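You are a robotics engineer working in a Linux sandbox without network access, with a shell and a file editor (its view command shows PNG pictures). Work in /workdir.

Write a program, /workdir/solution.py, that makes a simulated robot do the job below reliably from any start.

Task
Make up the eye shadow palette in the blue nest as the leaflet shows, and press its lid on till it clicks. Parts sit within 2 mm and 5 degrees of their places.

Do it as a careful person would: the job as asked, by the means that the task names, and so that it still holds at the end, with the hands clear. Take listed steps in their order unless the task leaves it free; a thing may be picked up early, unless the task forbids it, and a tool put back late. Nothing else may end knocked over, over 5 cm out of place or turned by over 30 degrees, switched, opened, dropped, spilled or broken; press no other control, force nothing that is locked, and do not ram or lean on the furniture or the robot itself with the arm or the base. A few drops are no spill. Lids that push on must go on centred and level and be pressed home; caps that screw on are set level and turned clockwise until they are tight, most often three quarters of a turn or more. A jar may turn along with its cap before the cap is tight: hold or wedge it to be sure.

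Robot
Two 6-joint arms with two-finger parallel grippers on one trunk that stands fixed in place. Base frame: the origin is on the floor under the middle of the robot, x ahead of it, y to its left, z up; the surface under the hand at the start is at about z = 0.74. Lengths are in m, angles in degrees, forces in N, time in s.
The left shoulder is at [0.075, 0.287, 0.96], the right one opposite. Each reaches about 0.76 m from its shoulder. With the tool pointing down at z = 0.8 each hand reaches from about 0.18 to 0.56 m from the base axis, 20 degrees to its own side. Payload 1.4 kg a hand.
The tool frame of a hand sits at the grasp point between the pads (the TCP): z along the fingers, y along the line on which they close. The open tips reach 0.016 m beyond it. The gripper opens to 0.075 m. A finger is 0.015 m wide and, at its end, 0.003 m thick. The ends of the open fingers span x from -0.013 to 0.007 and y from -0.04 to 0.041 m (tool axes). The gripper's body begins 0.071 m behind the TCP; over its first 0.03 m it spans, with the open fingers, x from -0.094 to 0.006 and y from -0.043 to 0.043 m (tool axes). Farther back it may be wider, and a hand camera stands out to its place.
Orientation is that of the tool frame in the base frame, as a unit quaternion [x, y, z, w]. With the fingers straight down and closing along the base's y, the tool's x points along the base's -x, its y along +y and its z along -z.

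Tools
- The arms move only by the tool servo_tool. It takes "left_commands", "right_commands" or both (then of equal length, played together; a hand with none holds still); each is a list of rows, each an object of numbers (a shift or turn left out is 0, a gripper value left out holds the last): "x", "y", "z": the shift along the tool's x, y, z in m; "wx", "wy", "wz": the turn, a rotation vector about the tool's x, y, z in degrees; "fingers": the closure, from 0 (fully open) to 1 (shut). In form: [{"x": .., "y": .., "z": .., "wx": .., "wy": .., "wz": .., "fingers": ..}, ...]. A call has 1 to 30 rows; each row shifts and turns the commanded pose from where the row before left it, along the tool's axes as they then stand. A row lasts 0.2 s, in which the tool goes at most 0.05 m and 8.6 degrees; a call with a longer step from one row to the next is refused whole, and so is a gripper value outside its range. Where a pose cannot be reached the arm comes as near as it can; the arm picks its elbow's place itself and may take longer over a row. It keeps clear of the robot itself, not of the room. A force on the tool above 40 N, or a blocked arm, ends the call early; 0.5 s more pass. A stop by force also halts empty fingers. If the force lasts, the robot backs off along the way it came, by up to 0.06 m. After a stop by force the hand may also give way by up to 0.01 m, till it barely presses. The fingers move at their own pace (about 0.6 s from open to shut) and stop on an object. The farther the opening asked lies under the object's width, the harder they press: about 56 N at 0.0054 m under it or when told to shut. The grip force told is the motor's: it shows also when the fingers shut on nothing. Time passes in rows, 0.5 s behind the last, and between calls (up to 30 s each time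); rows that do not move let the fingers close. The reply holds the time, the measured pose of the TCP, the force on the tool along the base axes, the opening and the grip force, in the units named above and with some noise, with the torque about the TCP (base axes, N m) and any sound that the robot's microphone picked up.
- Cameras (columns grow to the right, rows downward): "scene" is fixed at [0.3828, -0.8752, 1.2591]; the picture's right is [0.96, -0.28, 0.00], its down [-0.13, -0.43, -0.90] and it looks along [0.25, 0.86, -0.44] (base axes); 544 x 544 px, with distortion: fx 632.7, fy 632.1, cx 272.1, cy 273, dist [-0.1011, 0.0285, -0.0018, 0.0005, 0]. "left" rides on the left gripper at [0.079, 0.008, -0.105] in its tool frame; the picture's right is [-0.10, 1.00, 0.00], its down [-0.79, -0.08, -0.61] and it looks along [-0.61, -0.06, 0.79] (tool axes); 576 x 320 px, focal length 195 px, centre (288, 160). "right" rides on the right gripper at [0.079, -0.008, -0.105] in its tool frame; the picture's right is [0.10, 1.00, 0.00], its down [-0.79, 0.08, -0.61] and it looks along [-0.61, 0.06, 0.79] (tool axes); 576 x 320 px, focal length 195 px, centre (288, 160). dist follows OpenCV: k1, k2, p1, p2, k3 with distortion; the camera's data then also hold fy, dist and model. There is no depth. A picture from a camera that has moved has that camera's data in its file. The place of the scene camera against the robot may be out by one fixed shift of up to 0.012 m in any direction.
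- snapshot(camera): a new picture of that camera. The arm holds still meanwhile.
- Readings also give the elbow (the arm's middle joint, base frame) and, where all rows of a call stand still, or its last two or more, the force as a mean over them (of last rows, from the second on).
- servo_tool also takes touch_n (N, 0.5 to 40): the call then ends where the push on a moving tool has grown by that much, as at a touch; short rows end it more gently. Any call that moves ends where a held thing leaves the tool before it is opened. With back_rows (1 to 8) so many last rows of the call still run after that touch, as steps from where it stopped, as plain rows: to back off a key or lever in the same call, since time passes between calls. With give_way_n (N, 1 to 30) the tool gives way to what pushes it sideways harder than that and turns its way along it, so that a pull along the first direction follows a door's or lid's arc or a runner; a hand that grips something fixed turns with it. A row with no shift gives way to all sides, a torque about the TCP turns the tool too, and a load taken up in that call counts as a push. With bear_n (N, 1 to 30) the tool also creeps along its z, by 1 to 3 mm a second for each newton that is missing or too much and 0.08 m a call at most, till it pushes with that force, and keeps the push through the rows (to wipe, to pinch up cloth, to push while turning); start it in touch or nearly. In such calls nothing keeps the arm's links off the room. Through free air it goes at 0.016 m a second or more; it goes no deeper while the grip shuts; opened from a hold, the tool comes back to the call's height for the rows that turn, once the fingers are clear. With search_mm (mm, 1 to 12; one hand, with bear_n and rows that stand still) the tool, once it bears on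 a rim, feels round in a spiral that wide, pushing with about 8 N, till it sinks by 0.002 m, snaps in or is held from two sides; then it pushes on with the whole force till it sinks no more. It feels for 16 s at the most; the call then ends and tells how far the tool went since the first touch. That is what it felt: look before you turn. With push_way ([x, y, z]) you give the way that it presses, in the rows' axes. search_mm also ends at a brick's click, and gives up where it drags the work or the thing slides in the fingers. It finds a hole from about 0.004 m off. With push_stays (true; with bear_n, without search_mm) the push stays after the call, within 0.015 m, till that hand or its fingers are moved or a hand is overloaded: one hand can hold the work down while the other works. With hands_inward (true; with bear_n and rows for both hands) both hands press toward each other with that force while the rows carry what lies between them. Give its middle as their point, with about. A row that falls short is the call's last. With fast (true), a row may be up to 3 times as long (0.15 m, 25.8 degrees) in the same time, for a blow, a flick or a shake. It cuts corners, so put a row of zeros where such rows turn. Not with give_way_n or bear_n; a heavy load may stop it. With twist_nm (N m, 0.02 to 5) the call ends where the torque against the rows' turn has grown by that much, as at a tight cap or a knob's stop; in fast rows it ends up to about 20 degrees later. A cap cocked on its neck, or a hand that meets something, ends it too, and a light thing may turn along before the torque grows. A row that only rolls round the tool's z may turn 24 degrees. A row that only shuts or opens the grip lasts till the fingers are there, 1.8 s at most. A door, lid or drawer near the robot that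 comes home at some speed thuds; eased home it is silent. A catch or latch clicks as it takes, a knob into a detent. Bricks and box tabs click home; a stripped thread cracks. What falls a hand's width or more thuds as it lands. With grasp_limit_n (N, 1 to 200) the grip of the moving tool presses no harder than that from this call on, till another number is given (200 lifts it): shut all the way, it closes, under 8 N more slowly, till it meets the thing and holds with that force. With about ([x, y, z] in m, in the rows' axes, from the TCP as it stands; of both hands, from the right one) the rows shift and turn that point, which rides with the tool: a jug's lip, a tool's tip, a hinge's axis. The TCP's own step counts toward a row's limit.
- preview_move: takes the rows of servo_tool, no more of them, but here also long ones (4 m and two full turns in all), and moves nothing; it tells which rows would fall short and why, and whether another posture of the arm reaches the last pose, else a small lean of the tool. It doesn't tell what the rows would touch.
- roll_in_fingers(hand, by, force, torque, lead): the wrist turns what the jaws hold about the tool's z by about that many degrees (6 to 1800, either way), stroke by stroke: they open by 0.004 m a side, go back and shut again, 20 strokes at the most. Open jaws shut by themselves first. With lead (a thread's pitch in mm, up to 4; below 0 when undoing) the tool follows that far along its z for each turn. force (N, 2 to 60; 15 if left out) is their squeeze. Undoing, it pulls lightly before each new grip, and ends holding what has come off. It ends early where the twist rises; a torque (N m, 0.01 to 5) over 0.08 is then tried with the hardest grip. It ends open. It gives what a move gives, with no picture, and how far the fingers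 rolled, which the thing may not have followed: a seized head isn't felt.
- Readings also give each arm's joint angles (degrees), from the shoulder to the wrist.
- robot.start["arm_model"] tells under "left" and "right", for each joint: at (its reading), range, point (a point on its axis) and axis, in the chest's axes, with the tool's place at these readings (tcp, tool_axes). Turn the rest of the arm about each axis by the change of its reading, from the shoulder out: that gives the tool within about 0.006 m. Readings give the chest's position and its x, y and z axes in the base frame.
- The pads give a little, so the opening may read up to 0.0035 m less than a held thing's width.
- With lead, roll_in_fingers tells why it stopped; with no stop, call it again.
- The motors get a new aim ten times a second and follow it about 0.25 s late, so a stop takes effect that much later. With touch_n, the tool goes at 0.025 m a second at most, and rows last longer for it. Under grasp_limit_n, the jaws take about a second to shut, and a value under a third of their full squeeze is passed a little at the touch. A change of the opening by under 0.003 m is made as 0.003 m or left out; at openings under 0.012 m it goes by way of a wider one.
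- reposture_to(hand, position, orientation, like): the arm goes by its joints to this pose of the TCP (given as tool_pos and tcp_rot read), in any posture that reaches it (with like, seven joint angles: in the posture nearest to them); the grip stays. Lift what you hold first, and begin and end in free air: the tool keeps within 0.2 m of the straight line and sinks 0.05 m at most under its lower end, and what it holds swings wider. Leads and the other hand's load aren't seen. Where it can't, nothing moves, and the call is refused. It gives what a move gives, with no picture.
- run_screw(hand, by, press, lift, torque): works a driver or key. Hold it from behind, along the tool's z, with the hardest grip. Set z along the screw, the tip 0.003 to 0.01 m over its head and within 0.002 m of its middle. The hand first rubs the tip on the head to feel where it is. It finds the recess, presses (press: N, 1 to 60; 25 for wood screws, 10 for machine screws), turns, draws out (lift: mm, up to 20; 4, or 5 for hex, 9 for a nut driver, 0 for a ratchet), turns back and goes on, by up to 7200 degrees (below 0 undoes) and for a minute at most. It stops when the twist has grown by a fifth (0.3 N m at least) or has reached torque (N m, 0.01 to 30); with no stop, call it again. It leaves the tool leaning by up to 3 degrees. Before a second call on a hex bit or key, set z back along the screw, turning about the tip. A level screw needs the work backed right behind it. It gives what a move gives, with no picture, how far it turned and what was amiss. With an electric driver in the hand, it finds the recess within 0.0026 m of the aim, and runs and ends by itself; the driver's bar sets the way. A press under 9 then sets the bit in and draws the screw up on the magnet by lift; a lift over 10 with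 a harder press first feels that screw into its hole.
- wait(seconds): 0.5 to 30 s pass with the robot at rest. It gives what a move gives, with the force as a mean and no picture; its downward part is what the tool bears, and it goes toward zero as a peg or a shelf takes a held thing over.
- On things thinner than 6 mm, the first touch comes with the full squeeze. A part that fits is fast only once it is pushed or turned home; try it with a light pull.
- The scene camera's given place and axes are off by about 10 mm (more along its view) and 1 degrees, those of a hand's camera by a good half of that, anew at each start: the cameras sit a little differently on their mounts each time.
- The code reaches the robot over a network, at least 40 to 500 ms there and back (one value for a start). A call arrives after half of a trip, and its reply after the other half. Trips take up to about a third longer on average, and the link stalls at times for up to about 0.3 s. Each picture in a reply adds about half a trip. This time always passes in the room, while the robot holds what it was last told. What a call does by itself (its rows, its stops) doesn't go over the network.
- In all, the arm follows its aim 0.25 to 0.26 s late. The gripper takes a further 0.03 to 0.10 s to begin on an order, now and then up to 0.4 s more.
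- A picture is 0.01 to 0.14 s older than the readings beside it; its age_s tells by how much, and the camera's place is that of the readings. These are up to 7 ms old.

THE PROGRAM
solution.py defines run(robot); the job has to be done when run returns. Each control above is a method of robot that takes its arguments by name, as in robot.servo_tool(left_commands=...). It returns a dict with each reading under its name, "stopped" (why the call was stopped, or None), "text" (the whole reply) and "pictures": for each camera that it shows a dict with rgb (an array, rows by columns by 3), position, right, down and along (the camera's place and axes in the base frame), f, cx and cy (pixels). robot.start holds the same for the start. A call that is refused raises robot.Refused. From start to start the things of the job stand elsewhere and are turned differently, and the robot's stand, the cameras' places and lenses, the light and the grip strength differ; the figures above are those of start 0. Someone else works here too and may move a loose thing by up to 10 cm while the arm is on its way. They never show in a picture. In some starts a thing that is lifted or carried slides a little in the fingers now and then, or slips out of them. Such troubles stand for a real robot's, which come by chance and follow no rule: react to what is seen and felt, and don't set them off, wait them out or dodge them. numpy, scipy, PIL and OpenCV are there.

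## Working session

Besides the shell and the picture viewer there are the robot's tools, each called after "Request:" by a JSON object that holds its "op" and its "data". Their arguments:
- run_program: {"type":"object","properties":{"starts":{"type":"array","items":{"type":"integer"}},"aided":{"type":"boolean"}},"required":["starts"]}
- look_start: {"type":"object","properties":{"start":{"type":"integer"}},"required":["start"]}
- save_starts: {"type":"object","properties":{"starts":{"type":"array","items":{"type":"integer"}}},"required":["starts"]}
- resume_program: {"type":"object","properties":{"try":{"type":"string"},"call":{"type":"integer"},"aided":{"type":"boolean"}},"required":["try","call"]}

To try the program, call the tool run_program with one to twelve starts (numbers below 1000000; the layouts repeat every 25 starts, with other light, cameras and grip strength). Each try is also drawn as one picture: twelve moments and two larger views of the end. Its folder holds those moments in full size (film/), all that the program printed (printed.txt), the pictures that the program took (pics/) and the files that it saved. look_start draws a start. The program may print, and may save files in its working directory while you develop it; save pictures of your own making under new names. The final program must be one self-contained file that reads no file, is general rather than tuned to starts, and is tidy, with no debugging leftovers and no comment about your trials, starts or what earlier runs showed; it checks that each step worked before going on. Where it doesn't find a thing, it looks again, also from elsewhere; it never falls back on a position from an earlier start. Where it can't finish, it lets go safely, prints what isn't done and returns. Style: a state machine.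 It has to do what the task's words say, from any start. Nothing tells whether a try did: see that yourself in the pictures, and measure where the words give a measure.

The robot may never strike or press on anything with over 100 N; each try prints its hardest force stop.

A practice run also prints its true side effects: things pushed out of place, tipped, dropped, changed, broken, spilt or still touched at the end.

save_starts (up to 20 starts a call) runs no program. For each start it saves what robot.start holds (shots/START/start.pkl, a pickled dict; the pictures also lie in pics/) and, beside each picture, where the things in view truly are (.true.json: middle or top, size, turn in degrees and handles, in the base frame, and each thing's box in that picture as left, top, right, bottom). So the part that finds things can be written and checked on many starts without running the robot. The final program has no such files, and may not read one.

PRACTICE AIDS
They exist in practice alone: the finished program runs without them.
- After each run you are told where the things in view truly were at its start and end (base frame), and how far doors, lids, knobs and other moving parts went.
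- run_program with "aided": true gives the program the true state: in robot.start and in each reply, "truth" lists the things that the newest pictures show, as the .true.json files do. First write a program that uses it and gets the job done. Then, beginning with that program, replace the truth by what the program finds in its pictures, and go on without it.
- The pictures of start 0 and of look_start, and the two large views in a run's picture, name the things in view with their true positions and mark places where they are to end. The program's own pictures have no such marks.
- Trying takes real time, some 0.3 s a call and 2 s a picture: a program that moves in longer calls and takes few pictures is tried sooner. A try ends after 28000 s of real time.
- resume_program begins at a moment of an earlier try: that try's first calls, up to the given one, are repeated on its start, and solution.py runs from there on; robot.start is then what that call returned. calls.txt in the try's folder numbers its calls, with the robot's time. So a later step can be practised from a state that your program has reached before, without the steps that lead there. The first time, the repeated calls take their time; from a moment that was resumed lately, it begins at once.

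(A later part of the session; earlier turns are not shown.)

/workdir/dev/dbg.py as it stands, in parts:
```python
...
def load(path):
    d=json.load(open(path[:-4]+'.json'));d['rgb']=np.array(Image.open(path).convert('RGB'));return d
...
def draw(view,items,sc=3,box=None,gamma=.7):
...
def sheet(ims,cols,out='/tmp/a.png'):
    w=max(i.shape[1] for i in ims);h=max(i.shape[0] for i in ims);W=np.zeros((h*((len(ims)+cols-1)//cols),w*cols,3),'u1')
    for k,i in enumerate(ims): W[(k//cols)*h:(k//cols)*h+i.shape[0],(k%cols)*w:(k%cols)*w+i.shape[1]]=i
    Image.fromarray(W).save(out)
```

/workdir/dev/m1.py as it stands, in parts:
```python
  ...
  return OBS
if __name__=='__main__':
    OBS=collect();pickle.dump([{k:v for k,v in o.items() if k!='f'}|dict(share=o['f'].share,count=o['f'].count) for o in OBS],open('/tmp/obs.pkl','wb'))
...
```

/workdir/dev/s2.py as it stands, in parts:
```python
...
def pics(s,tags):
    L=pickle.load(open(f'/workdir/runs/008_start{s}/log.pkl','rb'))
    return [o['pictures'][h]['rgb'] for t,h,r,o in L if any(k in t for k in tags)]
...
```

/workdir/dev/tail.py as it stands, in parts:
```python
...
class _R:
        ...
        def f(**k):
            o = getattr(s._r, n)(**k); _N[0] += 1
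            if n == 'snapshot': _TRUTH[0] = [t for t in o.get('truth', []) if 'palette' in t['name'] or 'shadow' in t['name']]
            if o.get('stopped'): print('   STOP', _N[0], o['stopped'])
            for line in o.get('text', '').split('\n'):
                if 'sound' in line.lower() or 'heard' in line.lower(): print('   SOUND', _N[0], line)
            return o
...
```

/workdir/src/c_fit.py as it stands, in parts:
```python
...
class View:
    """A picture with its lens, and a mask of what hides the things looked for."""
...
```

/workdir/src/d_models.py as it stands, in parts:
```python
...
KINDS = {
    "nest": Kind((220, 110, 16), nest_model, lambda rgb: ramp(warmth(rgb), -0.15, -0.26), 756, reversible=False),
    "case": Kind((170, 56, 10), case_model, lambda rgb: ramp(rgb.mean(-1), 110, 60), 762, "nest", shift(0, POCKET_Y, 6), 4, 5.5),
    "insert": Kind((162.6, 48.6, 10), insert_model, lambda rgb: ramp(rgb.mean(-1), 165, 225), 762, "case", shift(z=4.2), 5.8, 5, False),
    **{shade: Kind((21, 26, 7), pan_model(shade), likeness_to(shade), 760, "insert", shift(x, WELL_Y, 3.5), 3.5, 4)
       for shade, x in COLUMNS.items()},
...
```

```bash
cd /workdir/dev && cat > v.py <<'E'
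# v.py run pics(comma/range) [scale] [box] [cols] [gamma] : overlay of logged fits
from dbg import *
def getlog(run): return pickle.load(open(glob.glob(f'/workdir/runs/{run}*/log.pkl')[0],'rb'))
def mkview(e):
    v=View(dict(rgb=e['rgb'],f=194.7,cx=288,cy=160));v.hidden=e['hidden'];return v
if __name__=='__main__':
    L=getlog(sys.argv[1]);ks=[]
    for p in sys.argv[2].split(','):
        a=list(map(int,p.split('-')));ks+=list(range(a[0],a[-1]+1))
    sc=int(sys.argv[3]) if len(sys.argv)>3 else 1
    box=tuple(map(int,sys.argv[4].split(','))) if len(sys.argv)>4 and sys.argv[4]!='-' else None
    ims=[]
    for k in ks:
        e=L[k];v=mkview(e);print(k,e['state'],e['side'],' '.join(f'{f[0]}:{f[4]:.2f}/{f[5]}' for f in e['fits'] if f[5] or f[0]=='held'))
        items=[(KINDS[f[1]].model,f[3],None) for f in e['fits'] if f[5] and not os.environ.get('RAW')]
        im=draw(v,items,sc,box,float(sys.argv[6]) if len(sys.argv)>6 else .8).copy();cv2.putText(im,str(k),(4,16),0,.6,(255,0,255),2);ims.append(im)
    sheet(ims,int(sys.argv[5]) if len(sys.argv)>5 else 3)
E
python v.py 012 0,2,3,5-12
```

```text
0 survey None left 
2 survey None left case:0.77/138 insert:0.94/199 lid:0.74/152
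3 survey None right 
5 survey None right pink:0.94/15 gold:1.00/24 purple:1.00/16 green:1.00/16
6 approach case left case:0.57/253 insert:0.60/166 lid:1.00/191
7 approach case left case:0.52/210 insert:1.00/283 lid:1.00/169
8 approach case left case:0.52/194 insert:1.00/297 lid:1.00/149
9 approach case left case:0.44/159 insert:1.00/296 lid:1.00/143
10 grasp case left held:0.48/155
11 grasp case left held:0.47/138Traceback (most recent call last):
  File "/workdir/dev/v.py", line 14, in <module>
    e=L[k];v=mkview(e);print(k,e['state'],e['side'],' '.join(f'{f[0]}:{f[4]:.2f}/{f[5]}' for f in e['fits'] if f[5] or f[0]=='held'))
      ~^^^
IndexError: list index out of range
```

View /tmp/a.png

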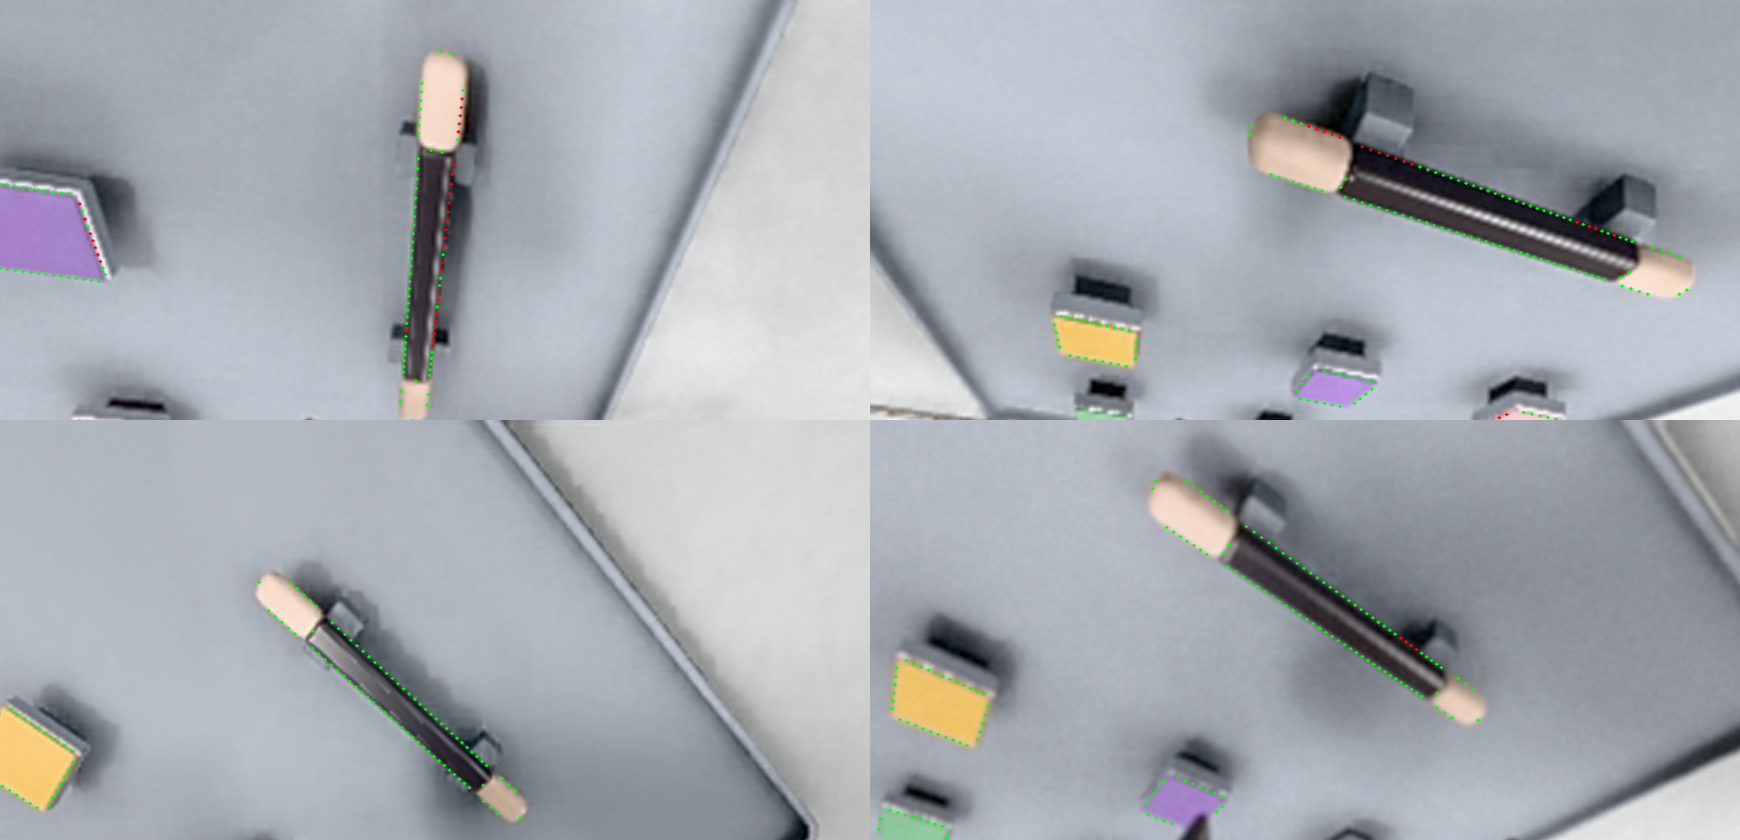

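```bash
cd /workdir; wc -l src/*.py dev/*; cat dev/build.sh dev/tail.py
```

```text
    112 src/a_geometry.py
     64 src/b_arm_model.py
    157 src/c_fit.py
    149 src/d_models.py
    105 src/e_world.py
    119 src/f_arm.py
     77 src/g_find.py
     61 src/h_plan.py
    226 src/i_job.py
      0 dev/__pycache__
     45 dev/ba.py
      6 dev/build.sh
     16 dev/crop.py
    124 dev/d_models_G.py.txt
     24 dev/dbg.py
     12 dev/err1.py
     16 dev/err2.py
     16 dev/f2.py
     61 dev/finger_ba.py
     61 dev/finger_ba2.py
     26 dev/geo_ba.py
     41 dev/kin0.py
     55 dev/lib0.py
     49 dev/m1.py
     14 dev/m2.py
     26 dev/m3.py
     26 dev/m4.py
     13 dev/mont.py
     22 dev/nest1.py
     20 dev/p1.py
      8 dev/p2.py
     14 dev/p3.py
     43 dev/reach1.py
      7 dev/s1.py
      9 dev/s2.py
     13 dev/t_find.py
     38 dev/tail.py
     17 dev/v.py
     38 dev/vis0.py
   1930 total
#!/bin/bash
# build.sh [final]  : concatenates src into solution.py (with dev tail unless final)
cd /workdir
if [ "$1" = final ]; then cat src/*.py | grep -v 'self.trace(' | python dev/strip.py > solution.py
else (cat src/*.py; echo "STATES_='survey choose approach grasp bring insert release inspect press finish search stage put_aside draw_nearer check give_up'.split()"; cat dev/tail.py; [ -n "$1" ] && cat "$1") > solution.py; fi
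python -c "import ast;ast.parse(open('solution.py').read())"

# ---- dev tail
import pickle as _pk, traceback as _tb
np.set_printoptions(precision=1, suppress=True, linewidth=170)
_LOG = []
_look = Arm.look
def _l(self):
    v = _look(self); _LOG.append(dict(side=self.side, rgb=np.clip(v.rgb, 0, 255).astype('u1'), hidden=v.hidden, cam=self.camera, mount=self.mount, q=self.q, opening=self.opening, fits=[], state=_STATE[0], truth=_TRUTH[0], call=_N[0])); return v
Arm.look = _l
_STATE = ['']; _TRUTH = [None]; _N = [0]
def _trace(self, arm, view, name, guess, found):
    _LOG[-1]['fits'].append((name, self.part if name == 'held' else name, guess, found.T, found.share, found.count, found.cov))
Job.trace = _trace
class _R:
    def __init__(s, r): s._r = r; s.start = r.start; s.Refused = r.Refused
    def __getattr__(s, n):
        def f(**k):
            o = getattr(s._r, n)(**k); _N[0] += 1
            if n == 'snapshot': _TRUTH[0] = [t for t in o.get('truth', []) if 'palette' in t['name'] or 'shadow' in t['name']]
            if o.get('stopped'): print('   STOP', _N[0], o['stopped'])
            for line in o.get('text', '').split('\n'):
                if 'sound' in line.lower() or 'heard' in line.lower(): print('   SOUND', _N[0], line)
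            return o
        return f
def _wrap(name):
    fn = getattr(Job, name)
    def g(self, *a):
        _STATE[0] = name + ' ' + str(self.part); print('[%s c%d p%d]' % (_STATE[0], _N[0], len(_LOG))); return fn(self, *a)
    setattr(Job, name, g)
import inspect as _in
_src = list(Job.__dict__)
for _n in _src[_src.index('survey'):]:
    if callable(Job.__dict__[_n]) and _n in STATES_: _wrap(_n)
_run = run
def run(robot):
    try: _run(_R(robot))
    except Exception: print(_tb.format_exc())
    _pk.dump(_LOG, open('log.pkl', 'wb'))wc: dev/__pycache__: Is a directory
```

```bash
cd /workdir; cat src/a_geometry.py src/b_arm_model.py src/c_fit.py
```

```text
import itertools

import cv2
import numpy as np
from scipy.spatial.transform import Rotation

# ---------------------------------------------------------------- poses (4 x 4; mm and degrees)


def pose(at=(0, 0, 0), turn=None):
    T = np.eye(4)
    T[:3, 3] = at
    if turn is not None:
        T[:3, :3] = turn
    return T


def shift(x=0.0, y=0.0, z=0.0):
    return pose((x, y, z))


def _turn(i, j, degrees):
    c, s = np.cos(np.radians(degrees)), np.sin(np.radians(degrees))
    T = np.eye(4)
    T[i, i], T[i, j], T[j, i], T[j, j] = c, -s, s, c
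    return T


def rx(degrees):
    return _turn(1, 2, degrees)


def ry(degrees):
    return _turn(2, 0, degrees)


def rz(degrees):
    return _turn(0, 1, degrees)


def inv(T):
    return pose(-T[:3, :3].T @ T[:3, 3], T[:3, :3].T)


def carry(T, points):
    return np.asarray(points, float) @ T[:3, :3].T + T[:3, 3]


def from_vector(v):
    """Pose of a shift v[:3] and a rotation vector v[3:]."""
    return pose(v[:3], Rotation.from_rotvec(np.radians(v[3:])).as_matrix())


def to_vector(T):
    return np.r_[T[:3, 3], np.degrees(Rotation.from_matrix(T[:3, :3]).as_rotvec())]


def gap(A, B):
    """Where B lies in A's frame, as a vector."""
    return to_vector(inv(A) @ B)


def yaw_of(T):
    return np.degrees(np.arctan2(T[1, 0], T[0, 0]))


def tilt_of(T):
    return np.degrees(np.arccos(np.clip(T[2, 2], -1, 1)))


def flat(x, y, z, yaw):
    return shift(x, y, z) @ rz(yaw)


def levelled(T):
    return flat(*T[:3, 3], yaw_of(T))


def wrap(degrees, period=360.0):
    return (degrees + period / 2) % period - period / 2


def norm(v):
    return float(np.linalg.norm(v))


def spread(*sigmas):
    return np.diag(np.square(np.asarray(sigmas, float)))


def transfer(T):
    """Maps a small motion of a frame to that of the frame at T within it."""
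    R, (x, y, z) = T[:3, :3], np.radians(T[:3, 3])
    A = np.zeros((6, 6))
    A[:3, :3] = A[3:, 3:] = R.T
    A[:3, 3:] = -R.T @ np.array([[0, -z, y], [z, 0, -x], [-y, x, 0]])
    return A


def moved_spread(cov, T):
    A = transfer(T)
    return A @ cov @ A.T


def rectangle(w, h, x=0.0, y=0.0, z=0.0):
    return np.array([[x - w / 2, y - h / 2, z], [x + w / 2, y - h / 2, z],
                     [x + w / 2, y + h / 2, z], [x - w / 2, y + h / 2, z]])


def block(w, h, depth, x=0.0, y=0.0, z=0.0):
    return np.vstack([rectangle(w, h, x, y, z), rectangle(w, h, x, y, z - depth)])

# ---------------------------------------------------------------- the arms' kinematics

SIDE = {"left": 1, "right": -1}
DOWN = pose(turn=np.diag([-1.0, 1.0, -1.0]))
WRIST_TO_TCP = shift(44.0, 0, 166.3)
UPPER_ARM, FOREARM = 264.0, norm((245.0, 60.0))
FOREARM_BEND = np.degrees(np.arctan2(60.0, 245.0))
JOINT_LOW = np.array([-148.0, -88, 18, -88, -88, -118])
JOINT_HIGH = np.array([148.0, 118, 175, 88, 88, 118])


def shoulder(side):
    return np.array([60.0, 300.0 * SIDE[side], 960.0])


def forward(side, q):
    elbow = pose(shoulder(side)) @ rz(q[0]) @ shift(x=20) @ ry(q[1]) @ shift(z=UPPER_ARM)
    wrist = elbow @ ry(q[2] - 90) @ shift(245, 0, 60) @ ry(q[3] - 90) @ shift(z=-74)
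    return wrist @ rx(q[4]) @ rz(q[5]) @ DOWN @ WRIST_TO_TCP


def joints_for(side, T):
    """The joint angles for a tool pose; where it is too far away, the elbow comes out straight."""
    wrist = (T @ inv(WRIST_TO_TCP))[:3, 3] - shoulder(side)
    base = np.degrees(np.arctan2(wrist[1], wrist[0]))
    R = rz(-base) @ T @ DOWN
    pitch, sway, roll = np.degrees([np.arctan2(R[0, 2], R[2, 2]), np.arcsin(np.clip(-R[1, 2], -1, 1)),
                                    np.arctan2(R[1, 0], R[1, 1])])
    x = np.hypot(*wrist[:2]) - 20 + 74 * np.sin(np.radians(pitch))
    z = wrist[2] + 74 * np.cos(np.radians(pitch))
    cosine = np.clip((x * x + z * z - UPPER_ARM ** 2 - FOREARM ** 2) / (2 * UPPER_ARM * FOREARM), -1, 1)
    bend = np.arccos(cosine)
    upper = np.degrees(np.arctan2(x, z) - np.arctan2(FOREARM * np.sin(bend), UPPER_ARM + FOREARM * cosine))
    elbow = np.degrees(bend) + FOREARM_BEND
    return np.array([base, upper, elbow, pitch + 180 - upper - elbow, sway, roll])


def jacobian(side, q):
    """The tool's motion in its own frame for one degree of each joint."""
    T = forward(side, q)
    return np.array([gap(T, forward(side, q + 0.01 * e)) * 100 for e in np.eye(6)]).T


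def leeway(q):
    """How many degrees the joint nearest to its limit has left."""
    return float(np.minimum(q - JOINT_LOW, JOINT_HIGH - q).min())


def sweep(side, q0, q1):
    """Joint angles that carry the tool round the shoulder, at an even height and tilt."""
    ends = []
    for q in (q0, q1):
        T, heading = forward(side, q), q[0] + q[5]
        x, y, z = T[:3, 3] - shoulder(side)
        ends.append((np.array([np.degrees(np.arctan2(y, x)), np.hypot(x, y), z, heading]), pose(turn=(rz(-heading) @ T)[:3, :3])))
    (start, tilt), (end, last_tilt) = ends
    count = int(np.ceil(max(np.abs(q1 - q0).max() / 6, 1)))
    path = []
    for share in np.arange(1, count) / count:
        bearing, radius, z, heading = start + share * (end - start)
        turn = rz(heading - bearing) @ tilt @ from_vector(share * gap(tilt, last_tilt))
        nearer = (joints_for(side, pose(shoulder(side)) @ rz(bearing) @ shift(r, 0, z) @ turn) for r in np.arange(radius, 150, -5))
        path.append(next((q for q in nearer if q[2] > min(q0[2], q1[2], 35) - 1), q0 + share * (q1 - q0)))
    return [np.clip(q, JOINT_LOW, JOINT_HIGH) for q in path] + [q1]
# ---------------------------------------------------------------- fitting edge models to pictures


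class View:
    """A picture with its lens, and a mask of what hides the things looked for."""

    def __init__(self, picture, balance=1.0):
        self.rgb = (picture["rgb"] * balance).astype(np.float32)
        self.f = float(picture["f"])
        self.centre = np.array([picture["cx"], picture["cy"]], float) - 0.5
        self.hidden = np.zeros(self.rgb.shape[:2], np.uint8)

    def project(self, points):
        return points[..., :2] / np.maximum(points[..., 2:], 1.0) * self.f + self.centre

    def cover(self, shapes, margin=2, base=None):
        """The mask with convex shapes (corner points in the camera's frame) added."""
        mask = np.zeros_like(self.hidden)
        for points in shapes:
            hull = cv2.convexHull(np.round(self.project(points) * 8).astype(np.int32))
            cv2.fillConvexPoly(mask, hull, 1, shift=3)
        if margin:
            mask = cv2.dilate(mask, cv2.getStructuringElement(cv2.MORPH_ELLIPSE, (2 * margin + 1,) * 2))
        return mask | (self.hidden if base is None else base)

    def shows(self, uv, mask, border=3):
        h, w = mask.shape
        inside = (uv[..., 0] > border) & (uv[..., 0] < w - 1 - border) & (uv[..., 1] > border) & (uv[..., 1] < h - 1 - border)
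        u = np.clip(np.round(uv[..., 0]).astype(int), 0, w - 1)
        v = np.clip(np.round(uv[..., 1]).astype(int), 0, h - 1)
        return inside & (mask[v, u] == 0)

    def colours(self, uv, method=cv2.INTER_LINEAR):
        grid = uv.reshape(uv.shape[0], -1, 2).astype(np.float32)
        out = cv2.remap(self.rgb, grid[..., 0], grid[..., 1], method, borderMode=cv2.BORDER_REPLICATE)
        return out.reshape(uv.shape[:-1] + (3,))


class Trace:
    """Points along a model's edges at one pose, with the steps in colour found across them.

    An edge is (start, end, weights): weights . colour rises by about 1 or more from its right
    side to its left side, as seen from the camera.
    """

    STEP = 0.5

    def __init__(self, view, model, T, mask):
        edges = model(inv(T)[:3, 3])
        a, b, weights = (np.array([e[i] for e in edges], float) for i in range(3))
        length = np.linalg.norm(view.project(carry(T, b)) - view.project(carry(T, a)), axis=1)
        length = np.clip(length, 1.0, 600.0)
        count = np.clip((length - 3) / 2.5, length > 3.5, 60).astype(int)
        edge = np.repeat(np.arange(len(edges)), count)
        rank = np.arange(len(edge)) - np.repeat(np.cumsum(count) - count, count)
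        trim = np.minimum(1.5 / length[edge], 0.5)
        share = trim + (1 - 2 * trim) * (rank + 0.5) / count[edge]
        X = a[edge] + share[:, None] * (b - a)[edge]
        P = carry(T, X)
        uv = view.project(P)
        along = view.project(carry(T, X + 1e-3 * (b - a)[edge])) - uv
        keep = view.shows(uv, mask) & (P[:, 2] > 20)
        self.view, self.mask = view, mask
        self.edge, self.weights, X, P, self.uv, along = (v[keep] for v in (edge, weights[edge], X, P, uv, along))
        self.along = along / np.linalg.norm(along, axis=1, keepdims=True)
        self.normal = np.c_[self.along[:, 1], -self.along[:, 0]]
        slope = np.c_[self.normal, -(self.normal * P[:, :2]).sum(1) / P[:, 2]] * (view.f / P[:, 2:])
        slope = slope @ T[:3, :3]
        self.jacobian = np.c_[slope, np.radians(np.cross(X, slope))]

    def steps(self, reach):
        """Offsets across the edges, and the height of the step that peaks at each (else 0)."""
        s = np.arange(-reach - 1.25, reach + 1.3, self.STEP)
        line = self.uv[:, None] + s[None, :, None] * self.normal[:, None]
        band = line[:, :, None] + np.array([-1.0, 0.0, 1.0])[:, None] * self.along[:, None, None]
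        level = np.einsum("nstc,nc->ns", self.view.colours(band, cv2.INTER_CUBIC), self.weights) / 3
        rise = level[:, 3:] - level[:, :-3]
        before, here, after = rise[:, :-2], rise[:, 1:-1], rise[:, 2:]
        offset = (s[3:] + s[:-3])[1:-1] / 2
        peak = (here >= before) & (here > after) & (here > 0.35)
        peak &= self.view.shows(self.uv[:, None] + offset[None, :, None] * self.normal[:, None], self.mask, 1)
        fine = 0.5 * (before - after) / np.minimum(before - 2 * here + after, -1e-6)
        return offset + self.STEP * np.clip(fine, -1, 1), np.where(peak, here, 0.0)

    def nearest(self, reach):
        offset, height = self.steps(reach)
        best = (np.sqrt(height) * np.exp(-0.5 * (offset / reach) ** 2)).argmax(1)
        rows = np.arange(len(best))
        return offset[rows, best], np.minimum(height[rows, best], 1.0)

    def likeliest(self, cov, rng):
        """The change of pose, within the spread cov, that brings most points onto steps."""
        sigma = np.sqrt(np.einsum("ni,ij,nj->n", self.jacobian, cov, self.jacobian))
        reach = float(np.ceil(np.clip(3 * np.percentile(sigma, 85), 3, 36)))
        rows = np.arange(len(sigma))[::max(1, len(sigma) // 220)]
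        height = np.minimum(self.steps(reach)[1][rows], 1.0).astype(np.float32)
        J, information = self.jacobian[rows], np.linalg.inv(cov)
        root = np.linalg.cholesky(cov)
        pool = np.zeros((1, 6))
        scatter, blur = root * 1.2, max(1.0, reach / 7)
        for _ in range(6):
            near = height.copy()
            for k in range(1, int(2.5 * blur / self.STEP) + 1):
                fade = np.exp(-0.5 * (k * self.STEP / blur) ** 2)
                np.maximum(near[:, k:], fade * height[:, :-k], out=near[:, k:])
                np.maximum(near[:, :-k], fade * height[:, k:], out=near[:, :-k])
            near -= near.mean(1, keepdims=True)
            near[:, 0] = near[:, -1] = 0
            trials = np.vstack([pool, pool[rng.integers(len(pool), size=1500)] + rng.normal(size=(1500, 6)) @ scatter.T])
            cell = np.clip(np.round((trials @ J.T + reach) / self.STEP).astype(int), 0, near.shape[1] - 1)
            score = near[np.arange(len(rows)), cell].mean(1) - 0.006 * np.einsum("ni,ij,nj->n", trials, information, trials)
            pool = trials[np.argsort(-score)[:40]]
            blur = max(0.8, blur * 0.7)
            scatter = np.linalg.cholesky(np.linalg.inv(information / 0.5 + J.T @ J / len(J) / (0.5 * blur ** 2)))
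        return pool[0]


class Fit:
    """A fitted pose T in the camera's frame, and the share and count of the edge points that agree.

    What the picture alone says of a change d from the guess costs d.information.d / 2 - pull.d.
    """

    def __init__(self, T, cov, share=0.0, count=0, information=None, pull=None):
        self.T, self.cov, self.share, self.count = T, cov, share, count
        self.information, self.pull = information, pull

    def good(self, share=0.6, count=20):
        return self.share >= share and self.count >= count


def fit(view, model, guess, cov, mask=None, search=True):
    """Refines the pose guess (camera frame; spread cov in the model's frame) against the picture."""
    mask = view.hidden if mask is None else mask
    information, T = np.linalg.inv(cov), guess
    rng = np.random.default_rng(0)
    for scale in (1.0, 0.1) if search else ():
        trace = Trace(view, model, T, mask)
        if len(trace.uv) < 6:
            return Fit(guess, cov)
        T = T @ from_vector(trace.likeliest(cov * scale, rng))
    for reach, softness in ((2.5, 1.0), (2.0, 0.6), (1.5, 0.45), (1.5, 0.4)):
        trace = Trace(view, model, T, mask)
        if len(trace.uv) < 6:
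            return Fit(guess, cov)
        offset, height = trace.nearest(reach)
        J, change, drift = trace.jacobian, np.zeros(6), gap(guess, T)
        per_edge = np.bincount(trace.edge)[trace.edge]
        trust = height / (0.3 ** 2 + per_edge * 0.12 ** 2)
        for _ in range(5):
            weight = trust / (1 + ((offset - J @ change) / softness) ** 2) ** 2
            H = information + (J.T * weight) @ J
            change = np.linalg.solve(H, J.T @ (weight * offset) - information @ drift)
        T = T @ from_vector(change)
    agree = (np.abs(offset - J @ change) < 0.8) & (height > 0.5)
    return Fit(T, np.linalg.inv(H), float(agree.mean()), int(agree.sum()), H - information, H @ gap(guess, T))
```

```bash
cd /workdir; cat src/d_models.py src/e_world.py
```

```text
# ---------------------------------------------------------------- what the things look like
# Every thing's frame sits in the middle of its top, with x along its length and z up.
# A model gives the edges that show from a place of the eye in that frame.

BRIGHT = np.ones(3) / 3
BLUISH = np.array([-1.0, 0.0, 1.0])
SHADES = {"cream": (237, 221, 198), "pink": (229, 155, 169), "gold": (230, 172, 74),
          "brown": (149, 96, 69), "purple": (127, 88, 169), "green": (108, 172, 122)}
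COLUMNS = {shade: 26.0 * (k - 2.5) for k, shade in enumerate(SHADES)}
POCKET_Y, STRIP_Y, WELL_Y, GROOVE_Y = 7.9, -38.7, 6.95, -15.65


def outline(corners, weights):
    """Edges round a polygon whose corners run anticlockwise; weights rise toward its inside."""
    return [(corners[k - 1], corners[k], weights) for k in range(len(corners))]


def faces_eye(a, b, eye):
    return (b[1] - a[1]) * (eye[0] - a[0]) - (b[0] - a[0]) * (eye[1] - a[1]) > 0


def far_edges(corners, eye, weights):
    return [e for e in outline(corners, weights) if not faces_eye(e[0], e[1], eye)]


def near_edges(corners, eye, weights):
    return [e for e in outline(corners, weights) if faces_eye(e[0], e[1], eye)]


def nest_model(eye):
    edges = far_edges(rectangle(220, 110), eye, BLUISH / 30) + near_edges(rectangle(220, 110), eye, BRIGHT / 14)
    edges += near_edges(rectangle(220, 110, z=-14.5), eye, BLUISH / 20)
    edges += far_edges(rectangle(171.7, 57.7, y=POCKET_Y), eye, -BRIGHT / 14)
    edges += outline(rectangle(162.8, 21.45, y=STRIP_Y), np.array([0.6, 0.4, 0.0]) / 40)
    for shade, x in COLUMNS.items():
        step = np.array(SHADES[shade]) - 243.0
        edges += outline(rectangle(20.8, 15.85, x, STRIP_Y), 3.5 * step / (step @ step))
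    return edges


def case_model(eye):
    edges = far_edges(rectangle(169.8, 55.7), eye, -BRIGHT / 25) + near_edges(rectangle(169.8, 55.7, z=-8.9), eye, -BRIGHT / 25)
    return edges + far_edges(rectangle(164.2, 50.1), eye, -BRIGHT / 12) + far_edges(rectangle(164.2, 50.1, z=-5.55), eye, BRIGHT / 12)


def insert_model(eye):
    edges = outline(rectangle(162.55, 48.65), BRIGHT / 25)
    for recess in [(22.4, 27.3, x, WELL_Y) for x in COLUMNS.values()] + [(92.1, 9.5, 0, GROOVE_Y)]:
        edges += far_edges(rectangle(*recess), eye, -BRIGHT / 20)
    return edges


def lid_model(eye):
    return outline(rectangle(170, 55.8), -BLUISH / 30) + outline(rectangle(163.1, 48.9), BLUISH / 30)


def pan_model(shade):
    brightness = np.mean(SHADES[shade])
    tint = np.array(SHADES[shade]) - brightness
    bleed = (brightness - 150) / 80
    top = rectangle(19.8 + bleed, 24.8 + bleed)
    weights = 2.5 * tint / (tint @ tint)
    return lambda eye: far_edges(top, eye, weights) + near_edges(top - (0, 0, 0.35), eye, weights)


def applicator_model(eye):
    edges = []
    for x0, x1, width, weights in ((-29.1, 29.1, 7.0, -BRIGHT / 25), (30, 41.3, 7.6, -BLUISH / 25), (-41.3, -30, 7.6, -BLUISH / 25)):
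        for a, b in (((x0, -width / 2), (x1, -width / 2)), ((x1, width / 2), (x0, width / 2))):
            z = -4.85 if faces_eye(a, b, eye) else -0.8
            edges.append(((*a, z), (*b, z), weights))
    for end in (1, -1):
        z = -4.1 if end * eye[0] > 44.35 else -0.7
        edges.append(((end * 44.35, -end * 2.6, z), (end * 44.35, end * 2.6, z), -BLUISH / 25))
        edges.append(((end * 29.1, end * 3, -0.3), (end * 29.1, -end * 3, -0.3), -BLUISH / 25))
    return edges


def ramp(value, zero, one):
    return np.clip((value - zero) / (one - zero), 0, 1)


def warmth(rgb):
    return (rgb[..., 0] - rgb[..., 2]) / (rgb[..., 0] + rgb[..., 2] + 20)


def likeness_to(shade):
    def likeness(rgb):
        ratio = np.log((rgb + 10) / (np.array(SHADES[shade]) + 10.0))
        level = ratio.mean(-1)
        tint = np.linalg.norm(ratio - level[..., None], axis=-1)
        return np.exp(-0.5 * (tint / (0.06 if shade == "cream" else 0.16)) ** 2 - 0.5 * (level / 0.25) ** 2)
    return likeness


class Kind:
    """A kind of thing: its looks, where it is laid out, where it belongs and how it is taken.

    likeness tells from 0 to 1 how much a colour is like the thing's; stand is the height of its top as it is
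    laid out; seat is its pose on its host, sink how deep it goes into the host, and bite how far the
    fingertips reach below its top.
    """

    def __init__(self, size, model, likeness, stand, host=None, seat=None, sink=0.0, bite=0.0, reversible=True):
        self.length, self.width, self.height = size
        self.model, self.likeness, self.stand = model, likeness, stand
        self.host, self.seat, self.sink, self.bite = host, seat, sink, bite
        self.turns = (0, 180) if reversible else (0,)
        self.corners = block(*size)
        self.small = self.length < 30


KINDS = {
    "nest": Kind((220, 110, 16), nest_model, lambda rgb: ramp(warmth(rgb), -0.15, -0.26), 756, reversible=False),
    "case": Kind((170, 56, 10), case_model, lambda rgb: ramp(rgb.mean(-1), 110, 60), 762, "nest", shift(0, POCKET_Y, 6), 4, 5.5),
    "insert": Kind((162.6, 48.6, 10), insert_model, lambda rgb: ramp(rgb.mean(-1), 165, 225), 762, "case", shift(z=4.2), 5.8, 5, False),
    **{shade: Kind((21, 26, 7), pan_model(shade), likeness_to(shade), 760, "insert", shift(x, WELL_Y, 3.5), 3.5, 4)
       for shade, x in COLUMNS.items()},
    "applicator": Kind((89, 7, 7), applicator_model, lambda rgb: ramp(rgb.mean(-1), 120, 70), 759.7, "insert", shift(0, GROOVE_Y, 3.5), 3.5, 4),
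    "lid": Kind((170, 56, 10.7), lid_model, lambda rgb: ramp(warmth(rgb), 0.06, 0.22), 762.7, "case", shift(z=10.7), 0, 6),
}
PARTS = list(KINDS)[1:]
TABLE = 740.0

# The hand: its camera, and the outline of a finger by which the camera's true place is found.
MOUNTS = {"left": shift(79.4, 7.9, -104.7) @ rz(95.61) @ rx(-37.74),
          "right": shift(79.4, -7.9, -104.7) @ rz(84.39) @ rx(-37.74)}
FINGER_BACK = np.array([(5.1, 2.66, 15.3), (5.3, 4.38, 5.0), (5.1, 6.65, -7.1), (5.6, 7.54, -13.15), (5.5, 14.29, -29.0), (5.6, 21.78, -47.0)])
FINGER_FACE = np.array([(3.0, 0.2, 15.1), (-6.3, 0.3, 15.3), (-10.95, 0.2, 9.1), (-18.0, 0.2, 1.25), (-32.0, 1.14, -14.15), (-44.0, 1.9, -27.65)])
TIP = shift(z=15.8)
WIDEST = 75.0


def fingers_model(opening):
    edges = []
    for side in (1, -1):
        back, face = (p * (1, side, 1) + (0, side * opening / 2, 0) for p in (FINGER_BACK, FINGER_FACE))
        edges += [(a, b, side * BRIGHT / 25) for a, b in zip(back, back[1:])]
        edges += [(a, b, -side * BRIGHT / 25) for a, b in zip(face, face[1:])]
    return lambda eye: edges


def gripper_shapes(opening):
    """Convex pieces of the fingers and the gripper's body, in the tool's frame."""
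    tip = [(5, 0, 16), (5, 2.7, 16), (-6.5, 0, 16), (5.5, 7.6, -13), (5, 0, -13), (-31, 0, -13)]
    root = [(5.5, 7.6, -13), (5, 0, -13), (-31, 0, -13), (5.5, 23, -49), (5.5, 27, -62), (5, 0, -62), (-70, 2, -58)]
    shapes = [np.array(piece) * (1, side, 1) + (0, side * opening / 2, 0) for side in (1, -1) for piece in (tip, root)]
    return shapes + [block(100, opening + 56, 40, x=-44, z=-54)]

# ---------------------------------------------------------------- where everything is

JOINT_ERROR = spread(1.5, 1.5, 2.0, 2.5, 2.5, 3.5)
POSTURE_ERROR = spread(1.3, 1.3, 1.3, 0.3, 0.3, 0.3)
SLACK = spread(0.25, 0.25, 0.25, 0.08, 0.08, 0.08)


def along_ray(T, sigma):
    """A spread, in the frame T of a thing before the camera, along the line of sight."""
    ray = np.r_[T[:3, :3].T @ T[:3, 3] / norm(T[:3, 3]), 0, 0, 0]
    return sigma ** 2 * np.outer(ray, ray)


def evidence(kind, found):
    """What a fit tells, allowing for a small thing's apparent size being a poor guide to its distance."""
    doubt = along_ray(found.T, 2.5 if kind.small else 0.4) + spread(0.05, 0.05, 0.05, 0.05, 0.05, 0.05)
    soften = np.linalg.inv(np.eye(6) + found.information @ doubt)
    return soften @ found.information, soften @ found.pull


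class World:
    """A Kalman filter over the errors of the arms' readings and the poses of the things.

    An arm has an offset in each joint, and a further error of its tool that changes with its posture.
    A thing that lies in the nest is kept in the nest's frame, any other in the base frame.
    """

    def __init__(self):
        keys = [(side, what) for side in SIDE for what in ("joints", "tool")] + list(KINDS)
        self.slot = {key: slice(6 * k, 6 * k + 6) for k, key in enumerate(keys)}
        self.cov = np.zeros((6 * len(keys),) * 2)
        self.errors = {key: np.zeros(6) for key in keys[:4]}
        self.poses, self.nested = {}, set()
        for side in SIDE:
            self.loosen((side, "joints"), JOINT_ERROR)
            self.loosen((side, "tool"), POSTURE_ERROR)

    def tool(self, side, q):
        return forward(side, q + self.errors[side, "joints"]) @ from_vector(self.errors[side, "tool"])

    def joints(self, side, tool):
        """The readings at which the tool truly has this pose."""
        return joints_for(side, tool @ inv(from_vector(self.errors[side, "tool"]))) - self.errors[side, "joints"]

    def pose(self, name):
        return self.poses["nest"] @ self.poses[name] if name in self.nested else self.poses[name]

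    def seat(self, name):
        return self.pose(KINDS[name].host) @ KINDS[name].seat

    def spread_of(self, name):
        return self.cov[self.slot[name], self.slot[name]]

    def loosen(self, key, cov, keep=1.0):
        slot = self.slot[key]
        self.cov[slot] *= keep
        self.cov[:, slot] *= keep
        self.cov[slot, slot] += cov

    def put(self, name, T, cov, nested=False):
        self.forget(name)
        self.loosen(name, cov)
        self.poses[name] = inv(self.poses["nest"]) @ T if nested else T
        if nested:
            self.nested.add(name)

    def forget(self, name):
        self.loosen(name, 0, keep=0)
        self.poses.pop(name, None)
        self.nested.discard(name)

    def arm_moved(self, side, degrees):
        keep = np.exp(-degrees / 60)
        self.errors[side, "tool"] *= keep
        self.loosen((side, "tool"), (1 - keep ** 2) * POSTURE_ERROR + min(degrees, 1) * SLACK, keep)

    def sensitivity(self, side, q, name):
        """How the thing's pose, as that hand sees it, changes with the filter's state."""
        H = np.zeros((6, len(self.cov)))
        H[:, self.slot[name]] = np.eye(6)
        if name in self.nested:
            H[:, self.slot["nest"]] = transfer(self.poses[name])
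        by_tool = -transfer(inv(self.tool(side, q)) @ self.pose(name))
        H[:, self.slot[side, "tool"]] = by_tool
        H[:, self.slot[side, "joints"]] = by_tool @ jacobian(side, q + self.errors[side, "joints"])
        return H

    def update(self, H, information, pull):
        gain = self.cov @ H.T @ np.linalg.inv(np.eye(6) + information @ H @ self.cov @ H.T)
        change = gain @ pull
        self.cov -= gain @ information @ H @ self.cov
        self.cov = (self.cov + self.cov.T) / 2
        for key in self.errors:
            self.errors[key] += change[self.slot[key]]
        for name in self.poses:
            self.poses[name] = self.poses[name] @ from_vector(change[self.slot[name]])

    def lay_level(self, name, z, sigma):
        """Takes it as known that the thing lies level with its top at z (in the frame it is kept in)."""
        T = self.poses[name]
        H = np.zeros((6, len(self.cov)))
        H[:, self.slot[name]] = np.eye(6)
        information = np.diag([0, 0, sigma ** -2, 100, 100, 0])
        self.update(H, information, information @ gap(T, flat(T[0, 3], T[1, 3], z, yaw_of(T))))
```

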